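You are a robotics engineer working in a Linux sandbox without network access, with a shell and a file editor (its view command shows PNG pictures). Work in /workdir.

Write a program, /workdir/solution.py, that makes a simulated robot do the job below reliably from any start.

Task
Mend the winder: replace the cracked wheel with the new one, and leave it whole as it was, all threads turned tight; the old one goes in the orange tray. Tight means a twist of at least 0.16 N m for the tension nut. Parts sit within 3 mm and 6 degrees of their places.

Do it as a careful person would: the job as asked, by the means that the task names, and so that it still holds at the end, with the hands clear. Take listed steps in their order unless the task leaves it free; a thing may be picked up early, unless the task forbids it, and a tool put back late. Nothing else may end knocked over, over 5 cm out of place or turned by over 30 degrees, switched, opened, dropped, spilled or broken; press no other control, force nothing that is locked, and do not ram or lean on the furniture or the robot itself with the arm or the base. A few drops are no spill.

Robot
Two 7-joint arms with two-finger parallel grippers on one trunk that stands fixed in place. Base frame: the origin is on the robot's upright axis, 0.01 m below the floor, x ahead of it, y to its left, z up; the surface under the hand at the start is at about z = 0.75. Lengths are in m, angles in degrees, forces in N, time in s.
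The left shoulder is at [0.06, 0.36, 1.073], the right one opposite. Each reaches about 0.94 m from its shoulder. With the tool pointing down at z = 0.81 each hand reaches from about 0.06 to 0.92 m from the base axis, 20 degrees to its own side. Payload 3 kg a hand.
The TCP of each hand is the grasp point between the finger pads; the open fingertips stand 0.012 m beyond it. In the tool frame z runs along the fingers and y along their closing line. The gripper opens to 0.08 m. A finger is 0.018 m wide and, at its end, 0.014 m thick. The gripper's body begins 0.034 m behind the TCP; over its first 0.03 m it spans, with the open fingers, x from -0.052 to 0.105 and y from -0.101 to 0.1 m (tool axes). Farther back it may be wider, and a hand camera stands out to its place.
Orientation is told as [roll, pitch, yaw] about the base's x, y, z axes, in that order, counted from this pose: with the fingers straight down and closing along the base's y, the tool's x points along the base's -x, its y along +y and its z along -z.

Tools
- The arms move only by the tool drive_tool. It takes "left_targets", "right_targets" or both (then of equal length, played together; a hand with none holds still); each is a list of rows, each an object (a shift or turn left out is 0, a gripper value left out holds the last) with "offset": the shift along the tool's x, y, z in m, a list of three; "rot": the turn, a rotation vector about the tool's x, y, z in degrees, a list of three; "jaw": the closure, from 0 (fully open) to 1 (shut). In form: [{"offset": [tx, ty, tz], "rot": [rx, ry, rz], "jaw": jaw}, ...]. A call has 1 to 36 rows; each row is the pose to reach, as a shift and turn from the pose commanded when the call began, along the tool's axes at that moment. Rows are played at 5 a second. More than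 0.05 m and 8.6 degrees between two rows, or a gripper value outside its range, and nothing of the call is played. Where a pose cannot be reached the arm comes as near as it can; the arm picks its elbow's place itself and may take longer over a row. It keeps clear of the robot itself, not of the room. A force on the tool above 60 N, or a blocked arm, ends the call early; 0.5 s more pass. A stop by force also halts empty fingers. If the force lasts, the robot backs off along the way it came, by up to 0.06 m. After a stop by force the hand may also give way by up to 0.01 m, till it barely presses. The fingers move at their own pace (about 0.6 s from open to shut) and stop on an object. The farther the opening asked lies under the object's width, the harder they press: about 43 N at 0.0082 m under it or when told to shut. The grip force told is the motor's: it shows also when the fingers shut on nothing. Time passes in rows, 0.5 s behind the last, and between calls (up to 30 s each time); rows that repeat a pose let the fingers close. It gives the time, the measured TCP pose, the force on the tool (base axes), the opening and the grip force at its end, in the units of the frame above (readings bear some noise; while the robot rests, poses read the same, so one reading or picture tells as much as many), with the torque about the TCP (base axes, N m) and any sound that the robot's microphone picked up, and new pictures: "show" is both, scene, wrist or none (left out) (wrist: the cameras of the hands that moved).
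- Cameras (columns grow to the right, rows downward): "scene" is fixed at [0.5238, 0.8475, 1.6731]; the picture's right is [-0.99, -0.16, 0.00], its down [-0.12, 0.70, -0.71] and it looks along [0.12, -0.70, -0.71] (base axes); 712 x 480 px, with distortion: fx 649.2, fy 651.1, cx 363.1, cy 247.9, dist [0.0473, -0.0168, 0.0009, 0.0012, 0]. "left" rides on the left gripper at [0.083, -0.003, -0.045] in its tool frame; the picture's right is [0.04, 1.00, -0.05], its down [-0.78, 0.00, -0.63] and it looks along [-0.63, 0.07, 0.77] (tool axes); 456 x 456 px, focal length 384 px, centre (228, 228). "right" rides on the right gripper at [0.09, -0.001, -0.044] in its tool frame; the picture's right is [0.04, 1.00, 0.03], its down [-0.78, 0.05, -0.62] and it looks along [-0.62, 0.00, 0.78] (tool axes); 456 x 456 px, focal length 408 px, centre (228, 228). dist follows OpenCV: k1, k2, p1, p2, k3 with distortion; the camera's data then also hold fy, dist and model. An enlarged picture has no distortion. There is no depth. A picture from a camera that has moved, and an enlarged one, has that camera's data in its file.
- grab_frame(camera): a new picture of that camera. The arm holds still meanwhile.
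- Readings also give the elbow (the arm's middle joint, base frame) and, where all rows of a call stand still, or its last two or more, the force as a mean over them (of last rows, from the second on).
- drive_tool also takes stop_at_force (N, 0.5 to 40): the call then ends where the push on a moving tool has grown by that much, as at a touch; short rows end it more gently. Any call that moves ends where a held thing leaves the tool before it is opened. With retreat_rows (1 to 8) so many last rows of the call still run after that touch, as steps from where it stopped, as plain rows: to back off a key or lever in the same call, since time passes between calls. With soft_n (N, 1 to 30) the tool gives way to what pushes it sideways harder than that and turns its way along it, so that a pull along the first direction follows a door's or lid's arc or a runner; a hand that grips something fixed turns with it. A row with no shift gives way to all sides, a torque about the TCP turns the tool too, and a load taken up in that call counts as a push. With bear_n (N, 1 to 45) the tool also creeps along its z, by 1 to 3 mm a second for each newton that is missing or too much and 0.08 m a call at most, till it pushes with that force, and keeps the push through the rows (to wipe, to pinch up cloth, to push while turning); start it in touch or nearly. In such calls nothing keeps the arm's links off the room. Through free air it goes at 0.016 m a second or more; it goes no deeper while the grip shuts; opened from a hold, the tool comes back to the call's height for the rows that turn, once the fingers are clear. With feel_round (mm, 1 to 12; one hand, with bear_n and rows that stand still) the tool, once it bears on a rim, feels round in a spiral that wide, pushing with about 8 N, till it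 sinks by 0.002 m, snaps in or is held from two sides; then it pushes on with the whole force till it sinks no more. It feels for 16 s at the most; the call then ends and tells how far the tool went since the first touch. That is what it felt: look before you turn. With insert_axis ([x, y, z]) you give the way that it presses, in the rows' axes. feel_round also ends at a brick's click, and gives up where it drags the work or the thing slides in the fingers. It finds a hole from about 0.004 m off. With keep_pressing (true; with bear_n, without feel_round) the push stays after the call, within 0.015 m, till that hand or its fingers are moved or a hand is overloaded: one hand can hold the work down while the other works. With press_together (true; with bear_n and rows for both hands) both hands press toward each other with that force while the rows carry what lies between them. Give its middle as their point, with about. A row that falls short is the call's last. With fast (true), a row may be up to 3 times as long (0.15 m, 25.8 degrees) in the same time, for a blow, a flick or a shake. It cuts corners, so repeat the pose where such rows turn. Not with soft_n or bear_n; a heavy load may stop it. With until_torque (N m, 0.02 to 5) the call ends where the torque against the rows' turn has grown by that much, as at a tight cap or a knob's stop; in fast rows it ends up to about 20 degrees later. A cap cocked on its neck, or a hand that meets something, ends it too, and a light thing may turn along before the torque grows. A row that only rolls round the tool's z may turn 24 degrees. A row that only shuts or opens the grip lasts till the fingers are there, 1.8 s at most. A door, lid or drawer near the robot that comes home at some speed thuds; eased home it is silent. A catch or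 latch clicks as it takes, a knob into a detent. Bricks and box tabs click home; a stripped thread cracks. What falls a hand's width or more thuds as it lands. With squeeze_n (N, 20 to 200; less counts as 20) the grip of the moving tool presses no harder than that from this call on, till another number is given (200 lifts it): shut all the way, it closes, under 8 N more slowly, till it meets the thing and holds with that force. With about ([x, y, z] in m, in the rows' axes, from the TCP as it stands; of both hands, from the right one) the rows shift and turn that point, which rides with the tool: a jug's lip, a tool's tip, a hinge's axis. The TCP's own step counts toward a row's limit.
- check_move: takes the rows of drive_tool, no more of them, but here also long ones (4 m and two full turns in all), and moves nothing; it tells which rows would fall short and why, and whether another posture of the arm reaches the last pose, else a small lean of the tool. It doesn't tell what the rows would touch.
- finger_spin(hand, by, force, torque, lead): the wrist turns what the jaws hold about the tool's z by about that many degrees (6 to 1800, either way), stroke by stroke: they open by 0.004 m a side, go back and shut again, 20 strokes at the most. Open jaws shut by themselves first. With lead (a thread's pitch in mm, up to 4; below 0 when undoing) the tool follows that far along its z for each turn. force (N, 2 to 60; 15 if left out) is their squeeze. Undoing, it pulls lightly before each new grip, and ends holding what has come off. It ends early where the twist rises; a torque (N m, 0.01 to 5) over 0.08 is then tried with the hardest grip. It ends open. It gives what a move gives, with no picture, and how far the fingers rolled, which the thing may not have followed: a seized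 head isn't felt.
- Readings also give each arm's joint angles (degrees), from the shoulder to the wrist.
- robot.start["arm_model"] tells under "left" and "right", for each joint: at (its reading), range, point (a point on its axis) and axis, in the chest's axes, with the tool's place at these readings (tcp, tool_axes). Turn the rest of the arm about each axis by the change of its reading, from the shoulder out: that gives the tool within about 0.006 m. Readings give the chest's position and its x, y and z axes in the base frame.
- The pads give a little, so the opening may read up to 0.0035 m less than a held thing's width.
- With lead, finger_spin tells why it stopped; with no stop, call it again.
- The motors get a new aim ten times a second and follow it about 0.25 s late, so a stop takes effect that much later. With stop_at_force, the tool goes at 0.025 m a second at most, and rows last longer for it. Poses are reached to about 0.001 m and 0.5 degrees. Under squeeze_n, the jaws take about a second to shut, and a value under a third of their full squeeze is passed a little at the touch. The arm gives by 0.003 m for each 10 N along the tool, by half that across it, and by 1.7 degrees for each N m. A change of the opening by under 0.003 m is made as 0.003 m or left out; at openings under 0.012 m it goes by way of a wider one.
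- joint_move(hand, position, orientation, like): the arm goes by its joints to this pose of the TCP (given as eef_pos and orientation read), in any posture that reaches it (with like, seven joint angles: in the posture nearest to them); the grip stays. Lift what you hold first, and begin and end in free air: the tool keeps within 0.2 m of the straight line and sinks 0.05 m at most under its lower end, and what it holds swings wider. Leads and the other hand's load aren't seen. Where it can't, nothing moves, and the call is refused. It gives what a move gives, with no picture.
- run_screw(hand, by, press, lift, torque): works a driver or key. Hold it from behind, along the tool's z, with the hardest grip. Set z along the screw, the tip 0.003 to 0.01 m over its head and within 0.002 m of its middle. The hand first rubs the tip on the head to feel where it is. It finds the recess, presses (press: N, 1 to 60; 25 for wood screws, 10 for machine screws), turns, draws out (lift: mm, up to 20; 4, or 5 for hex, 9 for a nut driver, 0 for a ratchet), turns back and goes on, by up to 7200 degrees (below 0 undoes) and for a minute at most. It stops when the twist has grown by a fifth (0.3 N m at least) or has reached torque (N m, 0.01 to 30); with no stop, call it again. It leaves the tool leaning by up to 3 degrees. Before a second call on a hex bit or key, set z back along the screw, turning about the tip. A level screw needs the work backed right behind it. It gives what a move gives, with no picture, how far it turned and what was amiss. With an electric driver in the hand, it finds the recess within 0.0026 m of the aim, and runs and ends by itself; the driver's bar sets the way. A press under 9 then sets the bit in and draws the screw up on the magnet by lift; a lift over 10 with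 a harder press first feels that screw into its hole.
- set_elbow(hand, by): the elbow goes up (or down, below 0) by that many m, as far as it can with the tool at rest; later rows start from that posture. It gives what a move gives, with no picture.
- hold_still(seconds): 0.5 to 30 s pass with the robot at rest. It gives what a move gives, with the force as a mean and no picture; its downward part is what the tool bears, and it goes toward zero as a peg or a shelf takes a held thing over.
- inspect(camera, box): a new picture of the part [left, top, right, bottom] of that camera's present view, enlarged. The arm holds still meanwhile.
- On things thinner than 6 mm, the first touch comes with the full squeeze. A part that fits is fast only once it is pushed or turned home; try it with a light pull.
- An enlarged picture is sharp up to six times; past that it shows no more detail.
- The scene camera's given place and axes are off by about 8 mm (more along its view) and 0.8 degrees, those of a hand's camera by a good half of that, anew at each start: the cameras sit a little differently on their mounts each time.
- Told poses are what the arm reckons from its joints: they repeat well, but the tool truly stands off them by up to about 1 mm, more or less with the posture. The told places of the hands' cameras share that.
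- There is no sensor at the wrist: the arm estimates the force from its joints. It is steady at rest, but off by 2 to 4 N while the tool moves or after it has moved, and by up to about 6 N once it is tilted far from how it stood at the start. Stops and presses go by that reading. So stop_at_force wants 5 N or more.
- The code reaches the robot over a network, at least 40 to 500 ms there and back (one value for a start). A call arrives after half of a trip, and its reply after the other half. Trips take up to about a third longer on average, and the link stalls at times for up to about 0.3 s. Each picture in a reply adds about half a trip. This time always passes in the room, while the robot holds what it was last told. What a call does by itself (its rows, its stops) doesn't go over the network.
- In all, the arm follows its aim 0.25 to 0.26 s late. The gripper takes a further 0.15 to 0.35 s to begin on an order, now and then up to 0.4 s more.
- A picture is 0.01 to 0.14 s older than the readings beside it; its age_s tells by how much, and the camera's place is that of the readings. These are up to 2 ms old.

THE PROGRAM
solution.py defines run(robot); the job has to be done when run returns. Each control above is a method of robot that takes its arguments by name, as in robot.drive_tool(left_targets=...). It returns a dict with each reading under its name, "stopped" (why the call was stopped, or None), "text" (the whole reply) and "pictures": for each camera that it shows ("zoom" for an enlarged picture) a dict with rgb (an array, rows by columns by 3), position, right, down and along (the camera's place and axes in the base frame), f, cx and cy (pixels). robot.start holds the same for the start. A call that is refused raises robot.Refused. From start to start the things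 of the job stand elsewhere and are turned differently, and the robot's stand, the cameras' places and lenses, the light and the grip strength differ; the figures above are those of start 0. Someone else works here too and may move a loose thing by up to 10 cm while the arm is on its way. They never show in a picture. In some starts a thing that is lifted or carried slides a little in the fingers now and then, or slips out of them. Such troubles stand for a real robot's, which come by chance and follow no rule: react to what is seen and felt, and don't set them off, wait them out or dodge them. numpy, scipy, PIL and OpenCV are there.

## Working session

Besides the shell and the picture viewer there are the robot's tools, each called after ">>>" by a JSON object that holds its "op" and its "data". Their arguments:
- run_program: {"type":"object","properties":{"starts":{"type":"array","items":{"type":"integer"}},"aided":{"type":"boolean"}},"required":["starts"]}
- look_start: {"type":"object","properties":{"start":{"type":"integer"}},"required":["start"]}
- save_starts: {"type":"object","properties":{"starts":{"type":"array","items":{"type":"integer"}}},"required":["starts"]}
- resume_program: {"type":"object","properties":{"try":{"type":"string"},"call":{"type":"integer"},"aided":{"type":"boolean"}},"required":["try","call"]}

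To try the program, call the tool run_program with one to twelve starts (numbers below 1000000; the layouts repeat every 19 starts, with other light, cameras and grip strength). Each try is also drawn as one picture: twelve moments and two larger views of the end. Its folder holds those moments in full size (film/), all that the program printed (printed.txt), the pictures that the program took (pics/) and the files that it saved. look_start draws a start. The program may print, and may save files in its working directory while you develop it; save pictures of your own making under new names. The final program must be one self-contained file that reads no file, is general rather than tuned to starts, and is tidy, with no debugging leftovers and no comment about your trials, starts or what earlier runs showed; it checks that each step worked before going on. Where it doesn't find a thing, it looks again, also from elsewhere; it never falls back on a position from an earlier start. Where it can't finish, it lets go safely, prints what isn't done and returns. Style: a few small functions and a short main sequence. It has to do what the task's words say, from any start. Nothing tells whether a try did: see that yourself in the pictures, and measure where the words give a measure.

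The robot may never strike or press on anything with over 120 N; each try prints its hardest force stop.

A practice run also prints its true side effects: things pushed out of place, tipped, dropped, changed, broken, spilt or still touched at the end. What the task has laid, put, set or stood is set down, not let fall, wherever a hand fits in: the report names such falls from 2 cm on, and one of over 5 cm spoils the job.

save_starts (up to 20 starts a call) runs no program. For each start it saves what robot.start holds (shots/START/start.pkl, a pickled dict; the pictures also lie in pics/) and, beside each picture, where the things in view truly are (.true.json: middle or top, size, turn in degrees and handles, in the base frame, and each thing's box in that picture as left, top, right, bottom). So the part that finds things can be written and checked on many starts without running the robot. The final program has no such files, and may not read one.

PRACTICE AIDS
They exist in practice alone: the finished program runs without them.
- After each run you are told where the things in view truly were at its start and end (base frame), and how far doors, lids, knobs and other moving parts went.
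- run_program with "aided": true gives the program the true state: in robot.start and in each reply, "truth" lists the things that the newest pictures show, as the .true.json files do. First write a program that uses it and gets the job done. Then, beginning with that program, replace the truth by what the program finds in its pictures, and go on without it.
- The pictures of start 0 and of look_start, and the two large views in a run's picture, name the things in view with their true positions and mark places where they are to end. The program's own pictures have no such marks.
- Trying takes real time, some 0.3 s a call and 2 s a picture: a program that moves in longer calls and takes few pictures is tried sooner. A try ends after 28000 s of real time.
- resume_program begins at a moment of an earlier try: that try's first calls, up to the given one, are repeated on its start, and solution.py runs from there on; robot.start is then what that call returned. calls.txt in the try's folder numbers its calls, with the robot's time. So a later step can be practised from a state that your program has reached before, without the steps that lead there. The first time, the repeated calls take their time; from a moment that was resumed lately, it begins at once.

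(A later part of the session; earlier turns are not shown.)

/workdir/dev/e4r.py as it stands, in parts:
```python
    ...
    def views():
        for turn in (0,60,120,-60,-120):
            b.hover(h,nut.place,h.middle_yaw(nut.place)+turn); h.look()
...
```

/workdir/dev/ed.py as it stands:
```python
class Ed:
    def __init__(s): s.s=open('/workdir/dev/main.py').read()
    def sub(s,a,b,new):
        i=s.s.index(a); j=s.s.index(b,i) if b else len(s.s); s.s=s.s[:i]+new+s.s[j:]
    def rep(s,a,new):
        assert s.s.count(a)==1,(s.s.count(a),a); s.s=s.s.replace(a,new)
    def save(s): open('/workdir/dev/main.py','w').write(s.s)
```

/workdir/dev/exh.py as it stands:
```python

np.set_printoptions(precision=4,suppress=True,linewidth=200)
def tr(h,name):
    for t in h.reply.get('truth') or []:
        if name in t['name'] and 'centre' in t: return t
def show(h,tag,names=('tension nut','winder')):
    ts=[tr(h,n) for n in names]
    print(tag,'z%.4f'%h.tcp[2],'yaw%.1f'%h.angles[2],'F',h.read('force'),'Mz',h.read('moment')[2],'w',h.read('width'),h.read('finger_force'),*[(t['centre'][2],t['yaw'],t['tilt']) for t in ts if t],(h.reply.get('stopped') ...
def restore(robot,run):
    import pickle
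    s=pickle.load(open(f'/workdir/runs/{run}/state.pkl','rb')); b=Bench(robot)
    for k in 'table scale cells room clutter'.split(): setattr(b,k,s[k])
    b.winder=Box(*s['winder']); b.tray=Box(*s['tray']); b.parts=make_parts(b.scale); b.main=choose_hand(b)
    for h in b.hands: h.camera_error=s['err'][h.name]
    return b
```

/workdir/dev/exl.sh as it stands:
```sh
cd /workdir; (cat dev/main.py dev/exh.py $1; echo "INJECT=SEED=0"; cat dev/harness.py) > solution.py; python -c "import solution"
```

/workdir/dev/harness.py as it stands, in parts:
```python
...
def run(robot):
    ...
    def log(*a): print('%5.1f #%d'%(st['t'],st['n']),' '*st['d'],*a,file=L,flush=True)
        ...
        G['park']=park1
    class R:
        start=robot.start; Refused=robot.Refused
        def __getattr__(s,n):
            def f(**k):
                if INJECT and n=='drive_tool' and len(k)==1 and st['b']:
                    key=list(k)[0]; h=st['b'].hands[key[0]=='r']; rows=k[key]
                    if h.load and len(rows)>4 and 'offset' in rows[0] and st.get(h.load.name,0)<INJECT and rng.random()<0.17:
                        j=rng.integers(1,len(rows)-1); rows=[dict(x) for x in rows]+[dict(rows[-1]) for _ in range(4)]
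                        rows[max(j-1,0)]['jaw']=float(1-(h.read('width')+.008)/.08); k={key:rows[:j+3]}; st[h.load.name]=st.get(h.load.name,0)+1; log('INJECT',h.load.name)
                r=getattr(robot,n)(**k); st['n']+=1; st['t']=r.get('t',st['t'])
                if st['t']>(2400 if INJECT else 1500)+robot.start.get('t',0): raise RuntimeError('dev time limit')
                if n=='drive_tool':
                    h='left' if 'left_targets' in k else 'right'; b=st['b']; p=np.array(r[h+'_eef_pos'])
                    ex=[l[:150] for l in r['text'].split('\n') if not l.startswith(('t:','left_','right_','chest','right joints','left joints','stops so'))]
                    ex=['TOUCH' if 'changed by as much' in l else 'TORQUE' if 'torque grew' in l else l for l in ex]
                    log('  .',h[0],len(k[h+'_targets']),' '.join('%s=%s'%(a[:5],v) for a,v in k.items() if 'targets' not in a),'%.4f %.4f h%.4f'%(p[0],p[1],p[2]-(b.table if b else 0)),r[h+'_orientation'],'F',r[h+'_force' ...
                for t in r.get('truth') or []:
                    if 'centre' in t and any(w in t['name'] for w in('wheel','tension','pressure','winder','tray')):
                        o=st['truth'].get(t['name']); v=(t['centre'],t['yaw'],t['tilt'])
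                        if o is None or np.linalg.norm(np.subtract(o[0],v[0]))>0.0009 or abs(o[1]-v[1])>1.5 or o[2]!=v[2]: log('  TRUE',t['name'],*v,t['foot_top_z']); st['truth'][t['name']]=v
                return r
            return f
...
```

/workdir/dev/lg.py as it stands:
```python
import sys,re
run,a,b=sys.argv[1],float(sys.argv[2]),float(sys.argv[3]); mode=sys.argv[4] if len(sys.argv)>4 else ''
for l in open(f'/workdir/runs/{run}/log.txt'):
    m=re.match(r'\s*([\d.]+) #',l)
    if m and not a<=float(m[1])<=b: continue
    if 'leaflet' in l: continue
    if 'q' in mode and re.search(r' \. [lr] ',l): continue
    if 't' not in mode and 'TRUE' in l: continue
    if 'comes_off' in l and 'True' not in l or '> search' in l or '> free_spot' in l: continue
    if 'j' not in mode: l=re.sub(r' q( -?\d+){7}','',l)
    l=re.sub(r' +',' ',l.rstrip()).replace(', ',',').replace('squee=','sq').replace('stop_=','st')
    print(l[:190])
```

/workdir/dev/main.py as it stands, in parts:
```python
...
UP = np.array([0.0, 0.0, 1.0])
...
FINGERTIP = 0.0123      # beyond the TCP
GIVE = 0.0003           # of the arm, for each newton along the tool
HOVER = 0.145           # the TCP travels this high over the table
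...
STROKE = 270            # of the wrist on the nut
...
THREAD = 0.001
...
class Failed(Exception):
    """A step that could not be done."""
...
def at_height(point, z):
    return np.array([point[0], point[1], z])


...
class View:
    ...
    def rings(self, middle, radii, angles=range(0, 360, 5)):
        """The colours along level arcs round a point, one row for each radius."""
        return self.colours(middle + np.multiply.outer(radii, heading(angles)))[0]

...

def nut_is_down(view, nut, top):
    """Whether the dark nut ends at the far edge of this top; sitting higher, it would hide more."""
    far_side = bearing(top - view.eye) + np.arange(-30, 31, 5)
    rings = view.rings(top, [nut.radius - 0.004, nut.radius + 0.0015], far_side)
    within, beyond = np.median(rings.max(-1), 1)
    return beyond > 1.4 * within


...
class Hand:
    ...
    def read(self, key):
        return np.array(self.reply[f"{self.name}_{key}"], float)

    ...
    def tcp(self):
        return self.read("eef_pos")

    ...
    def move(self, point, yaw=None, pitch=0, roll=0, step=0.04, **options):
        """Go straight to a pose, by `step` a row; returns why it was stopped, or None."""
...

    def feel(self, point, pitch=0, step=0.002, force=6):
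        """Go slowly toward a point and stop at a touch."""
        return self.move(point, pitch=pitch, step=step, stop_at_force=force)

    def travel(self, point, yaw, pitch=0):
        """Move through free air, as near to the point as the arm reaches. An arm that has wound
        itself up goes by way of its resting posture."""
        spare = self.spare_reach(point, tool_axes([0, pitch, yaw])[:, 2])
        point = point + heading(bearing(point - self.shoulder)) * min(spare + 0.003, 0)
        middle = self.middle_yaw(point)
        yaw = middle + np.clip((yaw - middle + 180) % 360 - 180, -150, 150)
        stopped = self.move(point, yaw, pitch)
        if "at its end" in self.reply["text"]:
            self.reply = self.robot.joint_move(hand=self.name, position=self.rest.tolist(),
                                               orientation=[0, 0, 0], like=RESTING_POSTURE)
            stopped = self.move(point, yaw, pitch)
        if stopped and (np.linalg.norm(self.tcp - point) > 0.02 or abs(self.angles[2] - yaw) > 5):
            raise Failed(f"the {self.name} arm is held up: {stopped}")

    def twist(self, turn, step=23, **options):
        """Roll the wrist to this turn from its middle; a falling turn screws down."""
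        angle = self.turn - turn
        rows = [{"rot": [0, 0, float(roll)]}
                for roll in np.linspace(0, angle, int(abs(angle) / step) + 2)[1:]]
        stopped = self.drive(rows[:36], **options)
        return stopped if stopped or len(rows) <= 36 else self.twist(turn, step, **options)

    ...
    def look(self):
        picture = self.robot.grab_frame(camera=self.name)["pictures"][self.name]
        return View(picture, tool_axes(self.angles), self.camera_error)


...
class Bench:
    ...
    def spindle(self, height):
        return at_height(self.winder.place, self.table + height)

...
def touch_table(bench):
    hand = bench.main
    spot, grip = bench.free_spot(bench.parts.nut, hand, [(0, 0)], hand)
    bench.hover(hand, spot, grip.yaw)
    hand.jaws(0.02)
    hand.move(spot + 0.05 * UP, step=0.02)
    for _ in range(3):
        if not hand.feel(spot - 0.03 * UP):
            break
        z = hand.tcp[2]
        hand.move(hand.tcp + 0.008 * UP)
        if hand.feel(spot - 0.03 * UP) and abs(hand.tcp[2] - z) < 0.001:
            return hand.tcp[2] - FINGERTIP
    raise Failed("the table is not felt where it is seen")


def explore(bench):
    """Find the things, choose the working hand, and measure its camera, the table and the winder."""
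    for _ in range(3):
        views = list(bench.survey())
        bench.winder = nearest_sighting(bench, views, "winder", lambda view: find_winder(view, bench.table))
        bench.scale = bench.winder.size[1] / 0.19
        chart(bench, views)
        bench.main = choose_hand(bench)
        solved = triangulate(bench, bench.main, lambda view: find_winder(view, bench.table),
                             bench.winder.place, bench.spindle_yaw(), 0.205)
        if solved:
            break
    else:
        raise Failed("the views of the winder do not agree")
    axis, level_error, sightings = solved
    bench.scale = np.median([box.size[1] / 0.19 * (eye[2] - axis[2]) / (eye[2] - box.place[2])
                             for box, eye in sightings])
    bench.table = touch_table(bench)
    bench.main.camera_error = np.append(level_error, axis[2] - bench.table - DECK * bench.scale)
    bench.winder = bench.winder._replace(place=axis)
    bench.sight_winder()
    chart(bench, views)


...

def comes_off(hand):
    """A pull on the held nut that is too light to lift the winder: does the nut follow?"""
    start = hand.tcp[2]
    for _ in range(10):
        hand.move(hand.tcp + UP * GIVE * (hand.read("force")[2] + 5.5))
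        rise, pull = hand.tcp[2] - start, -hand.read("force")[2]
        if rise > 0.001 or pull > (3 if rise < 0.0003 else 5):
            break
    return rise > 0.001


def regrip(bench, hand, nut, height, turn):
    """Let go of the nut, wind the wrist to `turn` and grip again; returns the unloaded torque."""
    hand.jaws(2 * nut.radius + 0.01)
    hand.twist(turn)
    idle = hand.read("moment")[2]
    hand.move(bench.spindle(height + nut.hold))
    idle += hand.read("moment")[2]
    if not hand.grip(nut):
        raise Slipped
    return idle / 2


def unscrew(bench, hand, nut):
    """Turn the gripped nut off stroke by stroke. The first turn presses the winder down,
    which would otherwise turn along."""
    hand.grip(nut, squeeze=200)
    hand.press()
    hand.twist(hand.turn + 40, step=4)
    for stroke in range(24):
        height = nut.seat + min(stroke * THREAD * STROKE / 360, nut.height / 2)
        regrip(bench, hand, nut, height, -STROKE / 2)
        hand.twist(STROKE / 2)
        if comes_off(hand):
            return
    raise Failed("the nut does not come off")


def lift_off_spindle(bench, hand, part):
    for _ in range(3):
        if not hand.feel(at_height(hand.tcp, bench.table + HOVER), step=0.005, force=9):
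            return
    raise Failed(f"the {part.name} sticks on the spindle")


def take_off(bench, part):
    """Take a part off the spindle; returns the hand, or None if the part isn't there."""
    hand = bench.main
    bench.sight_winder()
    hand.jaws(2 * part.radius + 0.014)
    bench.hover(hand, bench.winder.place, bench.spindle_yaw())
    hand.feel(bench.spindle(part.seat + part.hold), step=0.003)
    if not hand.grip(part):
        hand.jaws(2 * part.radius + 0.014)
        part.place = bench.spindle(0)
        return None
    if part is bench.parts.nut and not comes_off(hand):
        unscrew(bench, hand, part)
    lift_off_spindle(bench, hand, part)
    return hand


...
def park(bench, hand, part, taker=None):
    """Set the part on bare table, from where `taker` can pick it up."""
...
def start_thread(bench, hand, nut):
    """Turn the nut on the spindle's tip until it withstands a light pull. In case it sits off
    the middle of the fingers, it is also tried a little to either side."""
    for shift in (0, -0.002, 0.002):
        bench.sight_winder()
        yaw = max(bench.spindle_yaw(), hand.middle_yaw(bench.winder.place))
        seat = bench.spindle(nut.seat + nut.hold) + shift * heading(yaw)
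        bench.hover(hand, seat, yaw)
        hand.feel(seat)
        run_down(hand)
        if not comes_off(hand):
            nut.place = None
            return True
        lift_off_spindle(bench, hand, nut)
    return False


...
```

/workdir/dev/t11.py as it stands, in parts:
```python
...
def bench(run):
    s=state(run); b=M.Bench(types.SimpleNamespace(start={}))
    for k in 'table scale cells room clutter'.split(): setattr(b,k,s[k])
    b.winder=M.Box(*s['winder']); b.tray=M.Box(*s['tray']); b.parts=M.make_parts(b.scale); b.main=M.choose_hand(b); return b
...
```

>>> {"op": "run_program", "data": {"starts": [58,62,64,65,68,69,70,74], "aided": true}}

```text
start 58: the program ran to its end; ended at 185 s after 105 calls; force stops 1, the hardest at 67 N; side effects: winder disc is still touched; winder spring is still touched; picture: runs/029_start58/film.png
truly, at the start (base frame, m): bobbin winder middle [0.738, -0.065, 0.792], turned -110.0 degrees; new wheel middle [0.505, 0.0, 0.75], turned -137.0 degrees; pressure disc middle [0.738, -0.065, 0.809], turned -110.0 degrees; tension spring middle [0.738, -0.065, 0.822], turned -111.0 degrees; tension nut middle [0.738, -0.065, 0.838], turned -110.0 degrees; cracked wheel middle [0.738, -0.065, 0.799], turned -110.0 degrees; orange tray top [0.59, 0.22, 0.748], turned -86.0 degrees; orange tray middle [0.59, 0.22, 0.757], turned -86.0 degrees; binding strip middle [0.613, 0.384, 0.765], turned -122.0 degrees; purple lining swatch middle [0.693, 0.44, 0.763], turned -122.0 degrees; card rest middle [0.589, 0.453, 0.752], turned -122.0 degrees; leaflet middle [0.928, 0.019, 0.88], turned -86.0 degrees
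truly, at the end (base frame, m): bobbin winder middle [0.644, 0.031, 0.792], turned -38.0 degrees; new wheel middle [0.505, 0.0, 0.75], turned -137.0 degrees; pressure disc middle [0.645, 0.032, 0.809], turned -35.0 degrees; tension spring middle [0.646, 0.033, 0.822], turned -27.0 degrees; tension nut middle [0.644, 0.031, 0.841], turned 48.0 degrees; cracked wheel middle [0.645, 0.032, 0.799], turned -36.0 degrees; orange tray top [0.59, 0.22, 0.748], turned -86.0 degrees; orange tray middle [0.59, 0.22, 0.757], turned -86.0 degrees; leaflet middle [0.928, 0.019, 0.88], turned -86.0 degrees; binding strip middle [0.613, 0.384, 0.765], turned -122.0 degrees; cream cotton swatch middle [0.556, 0.527, 0.763], turned -122.0 degrees; purple lining swatch middle [0.693, 0.44, 0.763], turned -122.0 degrees; card rest middle [0.589, 0.453, 0.752], turned -122.0 degrees
Stopped: the tension nut cannot be passed from hand to hand. Not done: take off the nut, take off the spring, take off the disc, put the cracked wheel in the tray, fit the new wheel, refit the disc, refit the spring, screw the nut tight.
The hands could not be cleared:

start 62: the program ran to its end; ended at 866 s after 405 calls; force stops 0; side effects: none; picture: runs/029_start62/film.png
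truly, at the start (base frame, m): bobbin winder middle [0.421, 0.009, 0.784], turned -80.0 degrees; new wheel middle [0.646, -0.092, 0.74], turned 167.0 degrees; pressure disc middle [0.421, 0.009, 0.803], turned -80.0 degrees; tension spring middle [0.421, 0.009, 0.816], turned -80.0 degrees; tension nut middle [0.421, 0.009, 0.833], turned -80.0 degrees; cracked wheel middle [0.421, 0.009, 0.792], turned -80.0 degrees; orange tray top [0.574, 0.131, 0.737], turned -112.0 degrees; cone holder middle [0.662, -0.369, 0.751], turned -110.0 degrees; binding strip middle [0.533, 0.446, 0.753], turned -67.0 degrees; orange tray middle [0.574, 0.131, 0.745], turned -112.0 degrees; cone holder middle [0.785, -0.344, 0.751], turned -19.0 degrees; card rest middle [0.463, 0.464, 0.741], turned -67.0 degrees; leaflet middle [0.842, 0.148, 0.863], turned -70.0 degrees; purple lining swatch middle [0.532, 0.541, 0.751], turned -67.0 degrees; cone pad middle [0.683, -0.503, 0.737], turned -79.0 degrees; cone pad middle [0.771, -0.485, 0.737], turned -79.0 degrees
truly, at the end (base frame, m): bobbin winder middle [0.421, 0.009, 0.784], turned -80.0 degrees; new wheel middle [0.421, 0.008, 0.792], turned -150.0 degrees; pressure disc middle [0.421, 0.008, 0.803], turned -80.0 degrees; tension spring middle [0.421, 0.009, 0.816], turned -80.0 degrees; tension nut middle [0.421, 0.009, 0.833], turned -59.0 degrees; cracked wheel middle [0.578, 0.129, 0.743], turned -110.0 degrees; orange tray top [0.574, 0.131, 0.737], turned -112.0 degrees; binding nut middle [0.419, 0.398, 0.756], turned -67.0 degrees; card rest middle [0.463, 0.464, 0.741], turned -67.0 degrees; binding strip middle [0.533, 0.446, 0.753], turned -67.0 degrees

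start 64: the program ran to its end; ended at 774 s after 365 calls; force stops 1, the hardest at 60 N; side effects: none; picture: runs/029_start64/film.png
truly, at the start (base frame, m): bobbin winder middle [0.646, 0.209, 0.792], turned -30.0 degrees; new wheel middle [0.716, 0.065, 0.748], turned -106.0 degrees; pressure disc middle [0.646, 0.209, 0.809], turned -30.0 degrees; tension spring middle [0.646, 0.209, 0.822], turned -30.0 degrees; tension nut middle [0.646, 0.209, 0.839], turned -30.0 degrees; cracked wheel middle [0.646, 0.209, 0.799], turned -30.0 degrees; orange tray top [0.565, 0.382, 0.745], turned -63.0 degrees; binding nut middle [0.437, 0.56, 0.764], turned -99.0 degrees; orange tray middle [0.565, 0.382, 0.754], turned -63.0 degrees; binding strip middle [0.55, 0.543, 0.761], turned -99.0 degrees; card rest middle [0.506, 0.596, 0.749], turned -99.0 degrees; cream cotton swatch middle [0.452, 0.651, 0.758], turned -99.0 degrees; purple lining swatch middle [0.598, 0.629, 0.758], turned -99.0 degrees
truly, at the end (base frame, m): bobbin winder middle [0.645, 0.209, 0.792], turned -30.0 degrees; new wheel middle [0.645, 0.209, 0.799], turned -131.0 degrees; pressure disc middle [0.645, 0.209, 0.809], turned -29.0 degrees; tension spring middle [0.645, 0.209, 0.822], turned -32.0 degrees; tension nut middle [0.645, 0.209, 0.839], turned 162.0 degrees; cracked wheel middle [0.569, 0.382, 0.752], turned -82.0 degrees; orange tray top [0.565, 0.382, 0.745], turned -63.0 degrees; binding nut middle [0.437, 0.56, 0.764], turned -99.0 degrees; binding strip middle [0.55, 0.543, 0.761], turned -99.0 degrees; cream cotton swatch middle [0.452, 0.651, 0.758], turned -99.0 degrees; card rest middle [0.506, 0.596, 0.749], turned -99.0 degrees; orange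 tray middle [0.565, 0.382, 0.754], turned -63.0 degrees; purple lining swatch middle [0.598, 0.629, 0.758], turned -99.0 degrees

start 65: the program ran to its end; ended at 789 s after 441 calls; force stops 0; side effects: none; picture: runs/029_start65/film.png
truly, at the start (base frame, m): bobbin winder middle [0.658, -0.181, 0.791], turned -79.0 degrees; new wheel middle [0.829, -0.186, 0.745], turned -161.0 degrees; pressure disc middle [0.658, -0.181, 0.81], turned -79.0 degrees; tension spring middle [0.658, -0.181, 0.823], turned -79.0 degrees; tension nut middle [0.658, -0.181, 0.841], turned -79.0 degrees; cracked wheel middle [0.658, -0.181, 0.799], turned -79.0 degrees; orange tray top [0.682, 0.057, 0.742], turned -100.0 degrees; cone holder middle [0.738, -0.607, 0.757], turned -76.0 degrees; orange tray middle [0.682, 0.057, 0.75], turned -100.0 degrees; cone pad middle [0.668, -0.736, 0.743], turned -96.0 degrees
truly, at the end (base frame, m): bobbin winder middle [0.658, -0.181, 0.791], turned -79.0 degrees; new wheel middle [0.658, -0.181, 0.799], turned -137.0 degrees; pressure disc middle [0.658, -0.181, 0.81], turned -78.0 degrees; cracked wheel middle [0.686, 0.06, 0.749], turned -81.0 degrees; orange tray top [0.682, 0.057, 0.742], turned -100.0 degrees

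start 68: the program ran to its end; ended at 937 s after 466 calls; force stops 0; side effects: none; picture: runs/029_start68/film.png
truly, at the start (base frame, m): bobbin winder middle [0.723, -0.009, 0.781], turned -93.0 degrees; new wheel middle [0.845, 0.081, 0.737], turned 155.0 degrees; pressure disc middle [0.723, -0.009, 0.799], turned -93.0 degrees; tension spring middle [0.723, -0.009, 0.812], turned -93.0 degrees; tension nut middle [0.723, -0.009, 0.829], turned -93.0 degrees; cracked wheel middle [0.723, -0.009, 0.788], turned -93.0 degrees; orange tray top [0.766, 0.177, 0.734], turned -81.0 degrees; binding nut middle [0.718, 0.357, 0.753], turned -123.0 degrees; orange tray middle [0.766, 0.177, 0.742], turned -81.0 degrees
truly, at the end (base frame, m): bobbin winder middle [0.727, -0.009, 0.781], turned -93.0 degrees; new wheel middle [0.726, -0.008, 0.788], turned 78.0 degrees; pressure disc middle [0.726, -0.008, 0.799], turned -93.0 degrees; tension spring middle [0.726, -0.009, 0.812], turned -91.0 degrees; tension nut middle [0.727, -0.009, 0.829], turned -61.0 degrees; cracked wheel middle [0.767, 0.176, 0.741], turned -108.0 degrees; orange tray top [0.766, 0.177, 0.734], turned -81.0 degrees

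start 69: the program ran to its end; ended at 823 s after 377 calls; force stops 0; side effects: none; picture: runs/029_start69/film.png
truly, at the start (base frame, m): bobbin winder middle [0.677, -0.276, 0.795], turned -74.0 degrees; new wheel middle [0.621, -0.498, 0.751], turned -136.0 degrees; pressure disc middle [0.677, -0.276, 0.813], turned -74.0 degrees; tension spring middle [0.677, -0.276, 0.826], turned -74.0 degrees; tension nut middle [0.677, -0.276, 0.843], turned -74.0 degrees; cracked wheel middle [0.677, -0.276, 0.802], turned -74.0 degrees; orange tray top [0.666, -0.041, 0.748], turned -87.0 degrees; orange tray middle [0.666, -0.041, 0.756], turned -87.0 degrees; cone holder middle [0.629, -0.69, 0.762], turned -82.0 degrees
truly, at the end (base frame, m): bobbin winder middle [0.679, -0.276, 0.795], turned -74.0 degrees; new wheel middle [0.68, -0.275, 0.802], turned -61.0 degrees; pressure disc middle [0.679, -0.276, 0.813], turned -73.0 degrees; tension spring middle [0.68, -0.275, 0.826], turned -75.0 degrees; tension nut middle [0.679, -0.276, 0.843], turned -106.0 degrees; cracked wheel middle [0.669, -0.04, 0.754], turned -103.0 degrees; orange tray top [0.666, -0.041, 0.748], turned -87.0 degrees

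start 70: the program ran to its end; ended at 1006 s after 450 calls; force stops 0; side effects: none; picture: runs/029_start70/film.png
truly, at the start (base frame, m): bobbin winder middle [0.734, 0.078, 0.802], turned -122.0 degrees; new wheel middle [0.728, -0.102, 0.755], turned 180.0 degrees; pressure disc middle [0.734, 0.078, 0.821], turned -122.0 degrees; tension spring middle [0.734, 0.078, 0.835], turned -122.0 degrees; tension nut middle [0.734, 0.078, 0.854], turned -122.0 degrees; cracked wheel middle [0.734, 0.078, 0.81], turned -122.0 degrees; orange tray top [0.574, 0.15, 0.752], turned -167.0 degrees; cone holder middle [0.592, -0.351, 0.765], turned -59.0 degrees; orange tray middle [0.574, 0.15, 0.761], turned -167.0 degrees; binding nut middle [0.698, 0.471, 0.77], turned -94.0 degrees
truly, at the end (base frame, m): bobbin winder middle [0.734, 0.078, 0.802], turned -122.0 degrees; new wheel middle [0.734, 0.078, 0.81], turned 148.0 degrees; pressure disc middle [0.734, 0.078, 0.821], turned -122.0 degrees; tension spring middle [0.732, 0.078, 0.835], turned -122.0 degrees; tension nut middle [0.734, 0.078, 0.854], turned -37.0 degrees; cracked wheel middle [0.577, 0.147, 0.759], turned -123.0 degrees; orange tray top [0.574, 0.15, 0.752], turned -167.0 degrees; cone pad middle [0.525, -0.553, 0.752], turned -105.0 degrees; cone pad middle [0.548, -0.466, 0.752], turned -105.0 degrees; cone holder middle [0.592, -0.351, 0.765], turned -59.0 degrees; cone pad middle [0.635, -0.489, 0.752], turned -105.0 degrees

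start 74: the program ran to its end; ended at 905 s after 409 calls; force stops 0; side effects: none; picture: runs/029_start74/film.png
truly, at the start (base frame, m): bobbin winder middle [0.767, -0.038, 0.794], turned -83.0 degrees; new wheel middle [0.78, -0.175, 0.751], turned -114.0 degrees; pressure disc middle [0.767, -0.038, 0.812], turned -83.0 degrees; tension spring middle [0.767, -0.038, 0.825], turned -83.0 degrees; tension nut middle [0.767, -0.038, 0.842], turned -83.0 degrees; cracked wheel middle [0.767, -0.038, 0.801], turned -83.0 degrees; orange tray top [0.751, 0.156, 0.748], turned -84.0 degrees; binding nut middle [0.736, 0.332, 0.766], turned -83.0 degrees; orange tray middle [0.751, 0.156, 0.758], turned -84.0 degrees; cream cotton swatch middle [0.726, 0.419, 0.761], turned -83.0 degrees; card rest middle [0.794, 0.383, 0.752], turned -83.0 degrees; binding strip middle [0.853, 0.346, 0.763], turned -83.0 degrees; purple lining swatch middle [0.877, 0.438, 0.761], turned -83.0 degrees; swatch book back middle [0.805, 0.528, 0.764], turned -77.0 degrees
truly, at the end (base frame, m): bobbin winder middle [0.767, -0.037, 0.794], turned -81.0 degrees; new wheel middle [0.768, -0.037, 0.801], turned 175.0 degrees; pressure disc middle [0.768, -0.037, 0.812], turned -64.0 degrees; tension spring middle [0.767, -0.037, 0.825], turned -68.0 degrees; tension nut middle [0.767, -0.037, 0.842], turned -152.0 degrees; cracked wheel middle [0.755, 0.154, 0.755], turned -86.0 degrees; orange tray top [0.751, 0.156, 0.749], turned -84.0 degrees
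```

```bash
cd /workdir && python dev/sm.py 029; python dev/lg.py 029_start58 148 186 t | grep -v "TRUE [pcno]\|TRUE tension spring" | cut -c1-170 | head -50; grep -n -B8 -A4 "force on\|above 60\|overload" runs/029_start64/log.txt | grep -v TRUE | cut -c1-260 | head -20
```

```text
029_start58 184.9 #105  END cpu 6 picks 0 dyaw 72.0 tq | 143.7:turn_over 163.3:Failed@turn_over 180.0:set_downX 184.9:Slipped@set_down Stopped: the tension nut cannot be passed from hand to hand. Not done: take off the nut, take off the spring, take off the disc, put the cracked wheel
029_start62 865.7 #405  END cpu 9 picks 5 dyaw 0.0 tq 0.08 0.13 0.37 0.38 | 206.6:turn_over 384.1:spiral 485.2:turn_over 772.1:tightenX 804.2:tightenX 
029_start64 773.5 #365  END cpu 9 picks 5 dyaw 0.0 tq -0.03 -0.03 0.25 0.53 | 211.3:turn_over 467.1:turn_over 
029_start65 788.6 #441  END cpu 9 picks 5 dyaw 0.0 tq -0.08 -0.04 0.02 0.46 | 164.8:turn_over 344.2:spiral 383.4:spiral 449.3:turn_over 582.2:tightenX 614.0:tightenX 654.8:tightenX 690.0:tightenX 759.7:tightenX 
029_start68 936.6 #466  END cpu 11 picks 11 dyaw 0.0 tq 0.03 0.1 0.01 0.37 | 198.8:turn_over 323.9:take_offX 453.4:spiral 488.0:spiral 549.6:turn_over 753.1:tightenX 
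029_start69 823.1 #377  END cpu 10 picks 8 dyaw 0.0 tq 0.03 0.05 0.04 0.71 | 208.1:turn_over 396.8:Slipped@pick_up 519.3:turn_over 
029_start70 1006.1 #450  END cpu 10 picks 9 dyaw 0.0 tq -0.09 -0.09 -0.04 0.31 | 247.8:turn_over 618.7:turn_over 800.3:tightenX 832.7:tightenX 
029_start74 904.4 #409  END cpu 10 picks 9 dyaw 2.0 tq 0.35 0.4 0.26 0.31 | 219.2:turn_over 325.9:Slipped@set_down 486.5:spiral 583.9:turn_over 
151.1 #91 . r 27 0.6882 -0.1664 h0.3000 [0.0,-0.4,0.0] F [-1.8,-0.2,-9.1] Mz 0.13 w 0.0257 31.6
151.1 #91 TRUE bobbin winder [0.687,-0.166,0.989] 44.0 1 [0.938,1.04]
151.1 #91 TRUE tension nut [0.686,-0.166,1.038] 77.0 2 [1.03,1.045]
154.5 #92 . l 13 0.6882 0.1658 h0.3000 [0.1,0.0,0.0] F [1.7,0.7,0.7] Mz 0.15 w 0.041 0.2
154.5 #92 TRUE bobbin winder [0.687,-0.166,0.989] 43.0 2 [0.937,1.04]
154.5 #92 TRUE tension nut [0.686,-0.167,1.038] 77.0 2 [1.03,1.045]
158.0 #93 . r 14 0.6891 -0.0074 h0.2996 [89.5,-45.3,0.1] F [-2.2,-0.8,-8.4] Mz -0.38 w 0.0256 32.4
158.0 #93 TRUE bobbin winder [0.656,0.026,1.011] 56.0 53 [0.932,1.09]
158.0 #93 TRUE tension nut [0.685,-0.001,1.041] 159.0 53 [1.023,1.058]
161.5 #94 . l 14 0.6976 0.0979 h0.2965 [-87.1,44.7,1.5] F [5.6,47.1,-2.3] Mz -1.25 w 0.0407 0.1
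161.5 #94 TRUE bobbin winder [0.657,-0.006,1.007] 71.0 51 [0.92,1.093]
161.5 #94 TRUE tension nut [0.689,-0.026,1.037] 159.0 51 [1.021,1.054]
163.3 #95 . l 32 st9 0.6989 0.0920 h0.2962 [-86.7,44.8,1.3] F [-0.6,3.0,1.8] Mz -0.23 w 0.041 0.0 TOUCH
163.3 #95 TRUE bobbin winder [0.659,-0.012,1.007] 71.0 51 [0.921,1.093]
163.3 #95 TRUE tension nut [0.691,-0.032,1.038] 159.0 51 [1.021,1.054]
163.3 #95 ! turn_over Failed('the tension nut cannot be passed from hand to hand')
163.3 #95 ! bring Failed('the tension nut cannot be passed from hand to hand')
163.3 #95 > let_go
164.4 #96 . l 1 sq30 0.6991 0.0922 h0.2962 [-86.7,44.9,1.5] F [3.7,3.3,1.4] Mz -0.51 w 0.0506 0.0
164.4 #96 TRUE bobbin winder [0.657,-0.013,1.005] 71.0 51 [0.919,1.091]
164.4 #96 TRUE tension nut [0.69,-0.032,1.036] 159.0 51 [1.02,1.052]
168.0 #97 . l 14 0.6986 0.0916 h0.2963 [0.0,-0.2,1.7] F [1.3,2.3,-0.4] Mz 0.19 w 0.0509 0.1
168.0 #97 TRUE bobbin winder [0.658,-0.012,1.006] 71.0 51 [0.92,1.091]
168.0 #97 TRUE tension nut [0.691,-0.032,1.036] 159.0 51 [1.02,1.053]
171.5 #98 . l 14 0.3851 0.4794 h0.3767 [0.0,0.1,-0.2] F [-1.3,1.2,0.7] Mz 0.03 w 0.0509 0.0
171.5 #98 TRUE tension nut [0.691,-0.032,1.037] 159.0 51 [1.021,1.053]
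171.5 #98 > park right nut
171.5 #98 < free_spot ([ 0.62 -0.03 0.7435] (0.015 -14.49 0))
171.5 #98 > set_down right nut [ 0.62 -0.03 0.7435] (0.015 -14.49 0)
175.1 #99 . r 14 0.6953 -0.0390 h0.2966 [-1.5,1.4,2.6] F [0.2,-0.3,-7.6] Mz -0.03 w 0.0256 31.9
175.1 #99 TRUE bobbin winder [0.695,-0.04,0.983] -9.0 3 [0.929,1.037]
175.1 #99 TRUE tension nut [0.692,-0.039,1.032] 77.0 3 [1.024,1.04]
177.0 #100 . r 6 0.6210 -0.0299 h0.1436 [-0.2,-0.3,-14.4] F [0.1,1.2,-6.2] Mz 0.17 w 0.0256 32.1
177.0 #100 TRUE bobbin winder [0.622,-0.03,0.83] -27.0 4 [0.775,0.886]
177.0 #100 TRUE tension nut [0.618,-0.029,0.879] 60.0 5 [0.871,0.888]
178.8 #101 . r 6 0.6288 -0.0273 h0.0909 [0.9,-1.2,-14.4] F [0.5,-1.8,-4.2] Mz 0.28 w 0.0261 32.4 stopped in row 6 (right hand): the force on the tool passed its limit at 
178.8 #101 TRUE bobbin winder [0.624,-0.026,0.792] -25.0 0 [0.744,0.841]
178.8 #101 TRUE tension nut [0.624,-0.026,0.841] 60.0 0 [0.834,0.849]
180.0 #102 . r 36 st6 0.6279 -0.0269 h0.0911 [0.9,-1.2,-14.4] F [0.6,-1.0,-5.9] Mz 0.27 w 0.0261 31.9 TOUCH
180.0 #102 < set_down False
180.0 #102 < free_spot ([0.644 0.026 0.7435] (0.015 -26.54 0))
180.0 #102 > set_down right nut [0.644 0.026 0.7435] (0.015 -26.54 0)
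181.5 #103 . r 4 0.6284 -0.0265 h0.1449 [-0.1,-1.3,-14.4] F [0.0,-0.5,-8.4] Mz 0.1 w 0.0261 32.1
181.5 #103 TRUE bobbin winder [0.624,-0.026,0.846] -25.0 1 [0.797,0.895]
181.5 #103 TRUE tension nut [0.624,-0.025,0.895] 60.0 1 [0.888,0.903]
182.8 #104 . r 3 0.6443 0.0256 h0.1450 [-0.2,0.1,-26.4] F [-0.2,1.3,-7.5] Mz 0.06 w 0.0261 32.1
182.8 #104 TRUE bobbin winder [0.639,0.027,0.846] -37.0 2 [0.795,0.898]
182.8 #104 TRUE tension nut [0.64,0.028,0.895] 48.0 2 [0.888,0.903]
184.9 #105 . r 7 0.6496 0.0307 h0.0815 [0.9,-0.5,-26.8] F [-9.3,-6.6,54.8] Mz 0.31 w 0.0151 31.8
184.9 #105 TRUE bobbin winder [0.644,0.031,0.792] -38.0 0 [0.744,0.841]
334-335.4 #177    > search  left tray <lambda> [0.5693 0.3821 0.7467]
335-335.4 #178    < search ([0.5691 0.3821 0.7467] 27.65 [0.0918 0.1096])
336-335.4 #178    > set_down  left wheel [0.5691 0.3821 0.7467] (0.01053 2.483 0)
337-336.7 #179       . l 3  0.5697 0.3816 h0.1452 [0.0, -0.3, 2.6] F [2.3, 1.8, -1.5] Mz 0.02 w 0.0365 27.1 q -34 12 31 136 -12 34 8
339-338.6 #180       . l 6  0.5685 0.3827 h0.0524 [0.1, 0.1, 2.6] F [1.0, 0.9, 0.4] Mz 0.02 w 0.0365 27.2 q -28 26 23 134 -25 24 18
341:342.5 #181       . l 21 stop_=6 0.5688 0.3829 h0.0229 [0.1, 0.1, 2.6] F [1.7, -0.7, 0.4] Mz 0.08 w 0.0365 27.3 q -26 31 19 132 -28 21 20 stopped in row 17 (left hand): the force on the tool passed its limit at 60 N (the readings are from after the stop); t
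343-344.0 #182       . l 1 squee=30 0.5693 0.3828 h0.0226 [0.1, 0.1, 2.6] F [0.6, 0.0, 0.4] Mz 0.05 w 0.0456 0.1 q -26 31 19 132 -28 21 20
345-344.0 #182    < set_down True
```

```bash
cd /workdir && python dev/lg.py 029_start58 90 148 t | grep -v "TRUE [pcno]\|TRUE tension spring" | cut -c1-170 | tail -42; grep -h "passed its limit" runs/0*/log.txt | cut -c1-150 | sed 's/ F \[.*stopped/ stopped/' | head; python dev/lg.py 029_start68 305 345 t | grep -v "TRUE [n]\|TRUE tension" | cut -c1-150 | head -30
```

```text
112.3 #71 . r 2 0.7397 -0.0662 h0.1022 [0.1,0.0,-156.7] F [-0.2,-0.5,-5.2] Mz -0.06 w 0.0259 31.7
114.0 #72 . r 1 sq30 0.7399 -0.0660 h0.1022 [0.2,0.0,-156.6] F [0.0,-0.1,-0.1] Mz 0.0 w 0.0371 0.0
117.1 #73 . r 12 0.7393 -0.0660 h0.1044 [0.4,0.2,-66.8] F [0.4,1.8,1.3] Mz 0.06 w 0.0371 0.0
118.2 #74 . r 2 0.7387 -0.0658 h0.1024 [0.0,0.0,-66.7] F [-0.4,-0.8,0.1] Mz 0.07 w 0.0371 0.1
119.5 #75 . r 1 sq30 0.7388 -0.0659 h0.1017 [-0.2,0.1,-66.7] F [1.0,-1.1,0.3] Mz -0.08 w 0.0259 32.2
119.5 #75 TRUE bobbin winder [0.738,-0.065,0.792] -108.0 0 [0.744,0.841]
119.5 #75 TRUE tension nut [0.738,-0.065,0.84] 104.0 0 [0.833,0.847]
122.6 #76 . r 12 0.7383 -0.0661 h0.1022 [0.0,-0.2,-156.3] F [-0.5,1.4,0.7] Mz 0.02 w 0.0259 31.8
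122.6 #76 TRUE tension nut [0.738,-0.065,0.84] 14.0 0 [0.833,0.848]
123.7 #77 . r 2 0.7383 -0.0661 h0.1022 [0.0,-0.2,-156.5] F [0.5,1.2,-1.9] Mz 0.02 w 0.0259 31.8
124.8 #78 . r 2 0.7385 -0.0655 h0.1027 [-0.1,0.1,-156.5] F [1.1,-0.2,-6.0] Mz 0.06 w 0.0259 32.3
124.8 #78 TRUE bobbin winder [0.738,-0.064,0.793] -108.0 0 [0.744,0.841]
124.8 #78 TRUE tension nut [0.738,-0.064,0.841] 14.0 0 [0.834,0.848]
126.9 #79 . r 1 sq30 0.7390 -0.0650 h0.1025 [0.1,0.1,-156.5] F [0.0,-0.8,1.1] Mz 0.03 w 0.0369 0.1
126.9 #79 TRUE bobbin winder [0.738,-0.064,0.792] -108.0 0 [0.744,0.841]
126.9 #79 TRUE tension nut [0.738,-0.064,0.84] 14.0 0 [0.833,0.848]
130.1 #80 . r 12 0.7392 -0.0659 h0.1053 [0.4,0.2,-66.8] F [0.4,1.0,-1.2] Mz 0.08 w 0.0369 0.0
131.2 #81 . r 2 0.7386 -0.0661 h0.1022 [-0.2,0.0,-66.5] F [0.5,0.0,-0.2] Mz 0.03 w 0.0369 0.0
132.5 #82 . r 1 sq30 0.7389 -0.0661 h0.1024 [-0.4,0.0,-66.5] F [2.0,0.3,1.2] Mz 0.07 w 0.0259 32.0
135.6 #83 . r 12 0.7388 -0.0670 h0.1027 [0.0,-0.1,-156.1] F [-3.0,-1.0,2.0] Mz 0.08 w 0.0257 32.0
135.6 #83 TRUE bobbin winder [0.739,-0.065,0.792] -105.0 0 [0.744,0.841]
135.6 #83 TRUE tension nut [0.739,-0.065,0.841] -77.0 0 [0.834,0.848]
136.7 #84 . r 2 0.7383 -0.0666 h0.1028 [-0.2,-0.2,-156.5] F [0.3,-0.1,-2.6] Mz 0.0 w 0.0257 31.8
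137.8 #85 . r 2 0.7381 -0.0662 h0.1031 [-0.2,-0.1,-156.5] F [-0.2,1.7,-5.0] Mz 0.03 w 0.0257 32.1
137.8 #85 TRUE bobbin winder [0.739,-0.065,0.793] -106.0 0 [0.744,0.841]
137.8 #85 TRUE tension nut [0.738,-0.065,0.842] -78.0 0 [0.834,0.849]
138.8 #86 . r 2 0.7381 -0.0661 h0.1032 [-0.1,0.1,-156.4] F [-0.2,1.8,-4.9] Mz -0.02 w 0.0257 31.9
138.8 #86 TRUE bobbin winder [0.739,-0.065,0.793] -105.0 1 [0.744,0.842]
138.8 #86 TRUE tension nut [0.738,-0.065,0.842] -78.0 1 [0.834,0.849]
139.9 #87 . r 2 0.7381 -0.0661 h0.1032 [-0.1,0.1,-156.4] F [-0.2,1.8,-4.9] Mz -0.02 w 0.0257 31.9
141.0 #88 . r 2 0.7380 -0.0657 h0.1039 [0.1,-0.1,-156.4] F [-0.4,2.2,-5.3] Mz 0.01 w 0.0257 31.7
141.0 #88 TRUE tension nut [0.738,-0.064,0.842] -78.0 1 [0.835,0.85]
141.0 #88 < comes_off True
141.0 #88 < unscrew None
143.7 #89 . r 10 st9 0.7380 -0.0654 h0.1468 [0.5,-0.2,-156.4] F [-0.2,2.4,-6.2] Mz -0.07 w 0.0257 32.0
143.7 #89 TRUE bobbin winder [0.739,-0.065,0.836] -106.0 1 [0.786,0.886]
143.7 #89 TRUE tension nut [0.738,-0.064,0.885] -79.0 1 [0.877,0.892]
143.7 #89 < take_off right
143.7 #89 > turn_over right nut
145.0 #90 . l 1 sq30 0.3856 0.4792 h0.3767 [0.3,0.1,0.0] F [-0.1,1.8,1.7] Mz -0.01 w 0.041 0.2
145.0 #90 TRUE bobbin winder [0.738,-0.065,0.836] -106.0 1 [0.786,0.886]
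145.0 #90 TRUE tension nut [0.739,-0.064,0.885] -79.0 1 [0.877,0.892]
   ! 291.4 ['stopped in row 3 (right hand): the force on the tool passed its limit at 211 N (the readings are from after th']
   ! 304.6 ['stopped in row 4 (right hand): the force on the tool passed its limit at 169 N (the readings are from after th']
   ! 369.7 ['stopped in row 4 (right hand): the force on the tool passed its limit at 60 N (the readings are from after the']
   ! 269.2 ['stopped in row 3 (left hand): the force on the tool passed its limit at 143 N (the readings are from after the']
   ! 288.4 ['stopped in row 3 (left hand): the force on the tool passed its limit at 73 N (the readings are from after the ']
   ! 248.0 ['stopped in row 3 (left hand): the force on the tool passed its limit at 82 N (the readings are from after the ']
   ! 267.4 ['stopped in row 3 (left hand): the force on the tool passed its limit at 104 N (the readings are from after the']
   ! 287.3 ['stopped in row 3 (left hand): the force on the tool passed its limit at 171 N (the readings are from after the']
   ! 307.4 ['stopped in row 3 (left hand): the force on the tool passed its limit at 182 N (the readings are from after the']
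   ! 492.7 ['stopped in row 3 (left hand): the force on the tool passed its limit at 73 N (the readings are from after the ']
305.4 #163 . r 22 st6 0.7959 -0.1813 h0.0139 [-0.1,0.0,-16.7] F [-1.9,-0.8,-0.3] Mz -0.02 w 0.0311 31.6 TOUCH
305.4 #163 TRUE pressure disc [0.795,-0.181,0.734] -102.0 0 [0.73,0.738]
306.9 #164 . r 1 sq30 0.7958 -0.1813 h0.0138 [-0.1,0.0,-16.7] F [-2.0,-0.8,-1.3] Mz -0.03 w 0.0401 0.0
306.9 #164 < set_down True
306.9 #164 < park True
306.9 #164 < bring None
306.9 #164 > bring wheel lay_in_tray
306.9 #164 > take_off wheel
308.9 #165 . r 7 0.7955 -0.1817 h0.1449 [-0.1,0.0,-16.7] F [-0.9,0.0,-1.8] Mz -0.13 w 0.0401 0.1
310.8 #166 . r 7 0.6947 -0.0057 h0.2056 [0.3,-0.1,-7.4] F [-1.1,-1.0,-1.4] Mz -0.23 w 0.0401 0.1
310.8 #167 < search ([ 0.7242 -0.0088 0.7758] -7.185 [0.0912 0.1926])
312.3 #168 . r 1 sq30 0.6948 -0.0061 h0.2054 [0.4,-0.1,-7.4] F [-0.9,-0.5,-1.2] Mz -0.24 w 0.052 0.1
313.5 #169 . r 3 0.7241 -0.0092 h0.1450 [-0.2,0.1,-6.9] F [-0.5,-1.7,-3.6] Mz -0.18 w 0.052 0.1
318.8 #170 . r 26 st6 0.7244 -0.0086 h0.0790 [-0.2,0.0,-6.9] F [-1.7,-2.0,0.1] Mz -0.16 w 0.052 0.0 TOUCH
322.3 #171 . r 1 sq30 0.7244 -0.0088 h0.0790 [-0.1,0.0,-7.0] F [-0.6,-2.4,0.9] Mz -0.11 w 0.0056 32.6
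323.9 #172 . r 1 sq30 0.7244 -0.0088 h0.0790 [0.0,0.0,-7.0] F [-1.1,-2.3,0.4] Mz -0.16 w 0.0525 0.0
323.9 #172 < take_off None
323.9 #172 > pick_up wheel[ 0.7242 -0.0088 0.7303] left
325.2 #173 . r 4 0.7244 -0.0086 h0.1448 [-0.1,0.0,-7.0] F [-1.6,-0.4,-0.1] Mz -0.23 w 0.0525 0.0
329.2 #174 . r 17 0.3849 -0.4797 h0.3889 [0.1,-0.1,0.1] F [-2.7,-1.6,-1.4] Mz -0.18 w 0.0525 0.1
334.9 #175 . l 26 0.7239 -0.0090 h0.1441 [-0.2,0.0,165.7] F [0.2,-0.5,-0.9] Mz 0.25 w 0.0367 0.1
336.1 #176 . l 1 sq30 0.7239 -0.0087 h0.1441 [-0.2,0.0,165.8] F [0.2,-0.5,-0.5] Mz 0.25 w 0.0508 0.1
336.1 #177 < search ([ 0.7148 -0.0061 0.7889] 0.01965 0.8352 yellow 0.3843)
336.1 #177 > calibrate left wheel[ 0.7148 -0.0061 0.7758]
336.1 #177 > triangulate left <lambda> [ 0.7148 -0.0061 0.7889] -29.21 0.165
342.5 #178 . l 28 0.6859 -0.0143 h0.1659 [0.0,0.3,15.8] F [-1.0,-0.6,-2.1] Mz -0.07 w 0.0508 0.0
344.8 #180 . l 7 0.6644 0.0331 h0.1642 [0.0,-0.2,-29.1] F [1.1,-0.8,-0.3] Mz -0.01 w 0.0508 0.1
```

```bash
cd /workdir && python - <<'E'
import sys; sys.path.insert(0,'dev')
from ed import Ed
e=Ed()
e.sub('    def feel(','    def travel(','''    def feel(self, point, pitch=0, step=0.0015):
        """Go slowly toward a point; tells whether something is in the way. The force reading is
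        noisy, so a touch only counts when it comes twice at the same place."""
        touch = np.inf
        for _ in range(5):
            if not self.move(point, pitch=pitch, step=step, stop_at_force=6):
                return False
            if np.linalg.norm(self.tcp - touch) < 0.001:
                break
            touch = self.tcp
        return True

''')
e.sub('''    for _ in range(3):
        if not hand.feel(spot - 0.03 * UP):''','def explore(','''    if not hand.feel(spot - 0.03 * UP):
        raise Failed("the table is not felt where it is seen")
    return hand.tcp[2] - FINGERTIP


''')
e.sub('def comes_off(hand):','def regrip(','''def comes_off(bench, hand):
    """Pull lightly on the held nut: does it follow, and does the winder stay behind?"""
    start = hand.tcp
    for _ in range(10):
        hand.move(hand.tcp + UP * GIVE * max(hand.read("force")[2] + 5, 2.5))
        rise, pull = hand.tcp[2] - start[2], -hand.read("force")[2]
        if rise > 0.001:
            break
        if pull > (3 if rise < 0.0003 else 5):
            return False
    low = hand.look()
    hand.move(hand.tcp + 0.004 * UP)
    if stays_behind(low, hand.look(), bench.spindle(bench.parts.disc.seat)):
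        return True
    hand.feel(start)
    return False


''')
e.rep('''        if comes_off(hand):''','''        if comes_off(bench, hand):''')
e.rep('''and not comes_off(hand):''','''and not comes_off(bench, hand):''')
e.rep('''        if not comes_off(hand):''','''        if not comes_off(bench, hand):''')
e.sub('def lift_off_spindle(','def take_off(','''def lift_off_spindle(bench, hand, part):
    if hand.feel(at_height(hand.tcp, bench.table + HOVER), step=0.004):
        raise Failed(f"the {part.name} sticks on the spindle")


''')
e.rep('''def nut_is_down(''','''def stays_behind(low, high, point):
    """Whether what lies round the point kept its place while the camera rose between two views."""
    rise, radii = high.eye - low.eye, np.linspace(0.002, 0.022, 21)
    stayed, followed = (np.std(high.rings(place, radii) - low.rings(point, radii))
                        for place in (point, point + rise))
    return rise[2] > 0.002 and stayed < followed


def nut_is_down(''')
e.save()
s=open('dev/harness.py').read()
s=s.replace("    class R:\n","""    sb=G['stays_behind']
    def sb1(low,high,point):
        rise,radii=high.eye-low.eye,np.linspace(0.002,0.022,21); log('STAY',rise,*['%.1f'%np.std(high.rings(p,radii)-low.rings(point,radii)) for p in (point,point+rise)]); return sb(low,high,point)
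    G['stays_behind']=sb1
    class R:
""")
open('dev/harness.py','w').write(s)
E
cat > dev/e5.py <<'E'
def run(robot):
    b=restore(robot,'029_start58'); h=b.main; nut=b.parts.nut; h.load=nut
    start=h.tcp
    h.move(h.tcp+0.004*UP); low=h.look(); h.move(h.tcp+0.004*UP); print(stays_behind(low,h.look(),b.spindle(b.parts.disc.seat))); h.feel(start)
    for stroke in range(4,24):
        regrip(b,h,nut,nut.seat+min(stroke*THREAD*STROKE/360,nut.height/2),-STROKE/2); h.twist(STROKE/2)
        if comes_off(b,h): break
    lift_off_spindle(b,h,nut); b.parts.new_wheel.place=np.array([.505,0,b.table]); park(b,h,nut); b.rise(h)
E
sh dev/exl.sh dev/e5.py
```

```text
(no output)
```

>>> {"op": "resume_program", "data": {"try": "029_start58", "call": 83, "aided": true}}

```text
start 58: the program ran to its end; ended at 244 s after 65 calls; force stops 0; side effects: none; picture: runs/030_start58/film.png
truly, at the start (base frame, m): bobbin winder middle [0.738, -0.065, 0.792], turned -110.0 degrees; new wheel middle [0.505, 0.0, 0.75], turned -137.0 degrees; pressure disc middle [0.738, -0.065, 0.809], turned -110.0 degrees; tension spring middle [0.738, -0.065, 0.822], turned -111.0 degrees; tension nut middle [0.738, -0.065, 0.838], turned -110.0 degrees; cracked wheel middle [0.738, -0.065, 0.799], turned -110.0 degrees; orange tray top [0.59, 0.22, 0.748], turned -86.0 degrees; orange tray middle [0.59, 0.22, 0.757], turned -86.0 degrees; binding strip middle [0.613, 0.384, 0.765], turned -122.0 degrees; purple lining swatch middle [0.693, 0.44, 0.763], turned -122.0 degrees; card rest middle [0.589, 0.453, 0.752], turned -122.0 degrees; leaflet middle [0.928, 0.019, 0.88], turned -86.0 degrees
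truly, at the end (base frame, m): bobbin winder middle [0.738, -0.065, 0.792], turned -102.0 degrees; new wheel middle [0.505, 0.0, 0.75], turned -137.0 degrees; pressure disc middle [0.739, -0.064, 0.809], turned -102.0 degrees; tension spring middle [0.738, -0.065, 0.822], turned -103.0 degrees; tension nut middle [0.643, 0.027, 0.751], turned -132.0 degrees; cracked wheel middle [0.739, -0.064, 0.799], turned -102.0 degrees; orange tray top [0.59, 0.22, 0.748], turned -86.0 degrees; orange tray middle [0.59, 0.22, 0.757], turned -86.0 degrees; leaflet middle [0.928, 0.019, 0.88], turned -86.0 degrees; binding strip middle [0.613, 0.384, 0.765], turned -122.0 degrees; card rest middle [0.589, 0.453, 0.752], turned -122.0 degrees; purple lining swatch middle [0.693, 0.44, 0.763], turned -122.0 degrees
False
```

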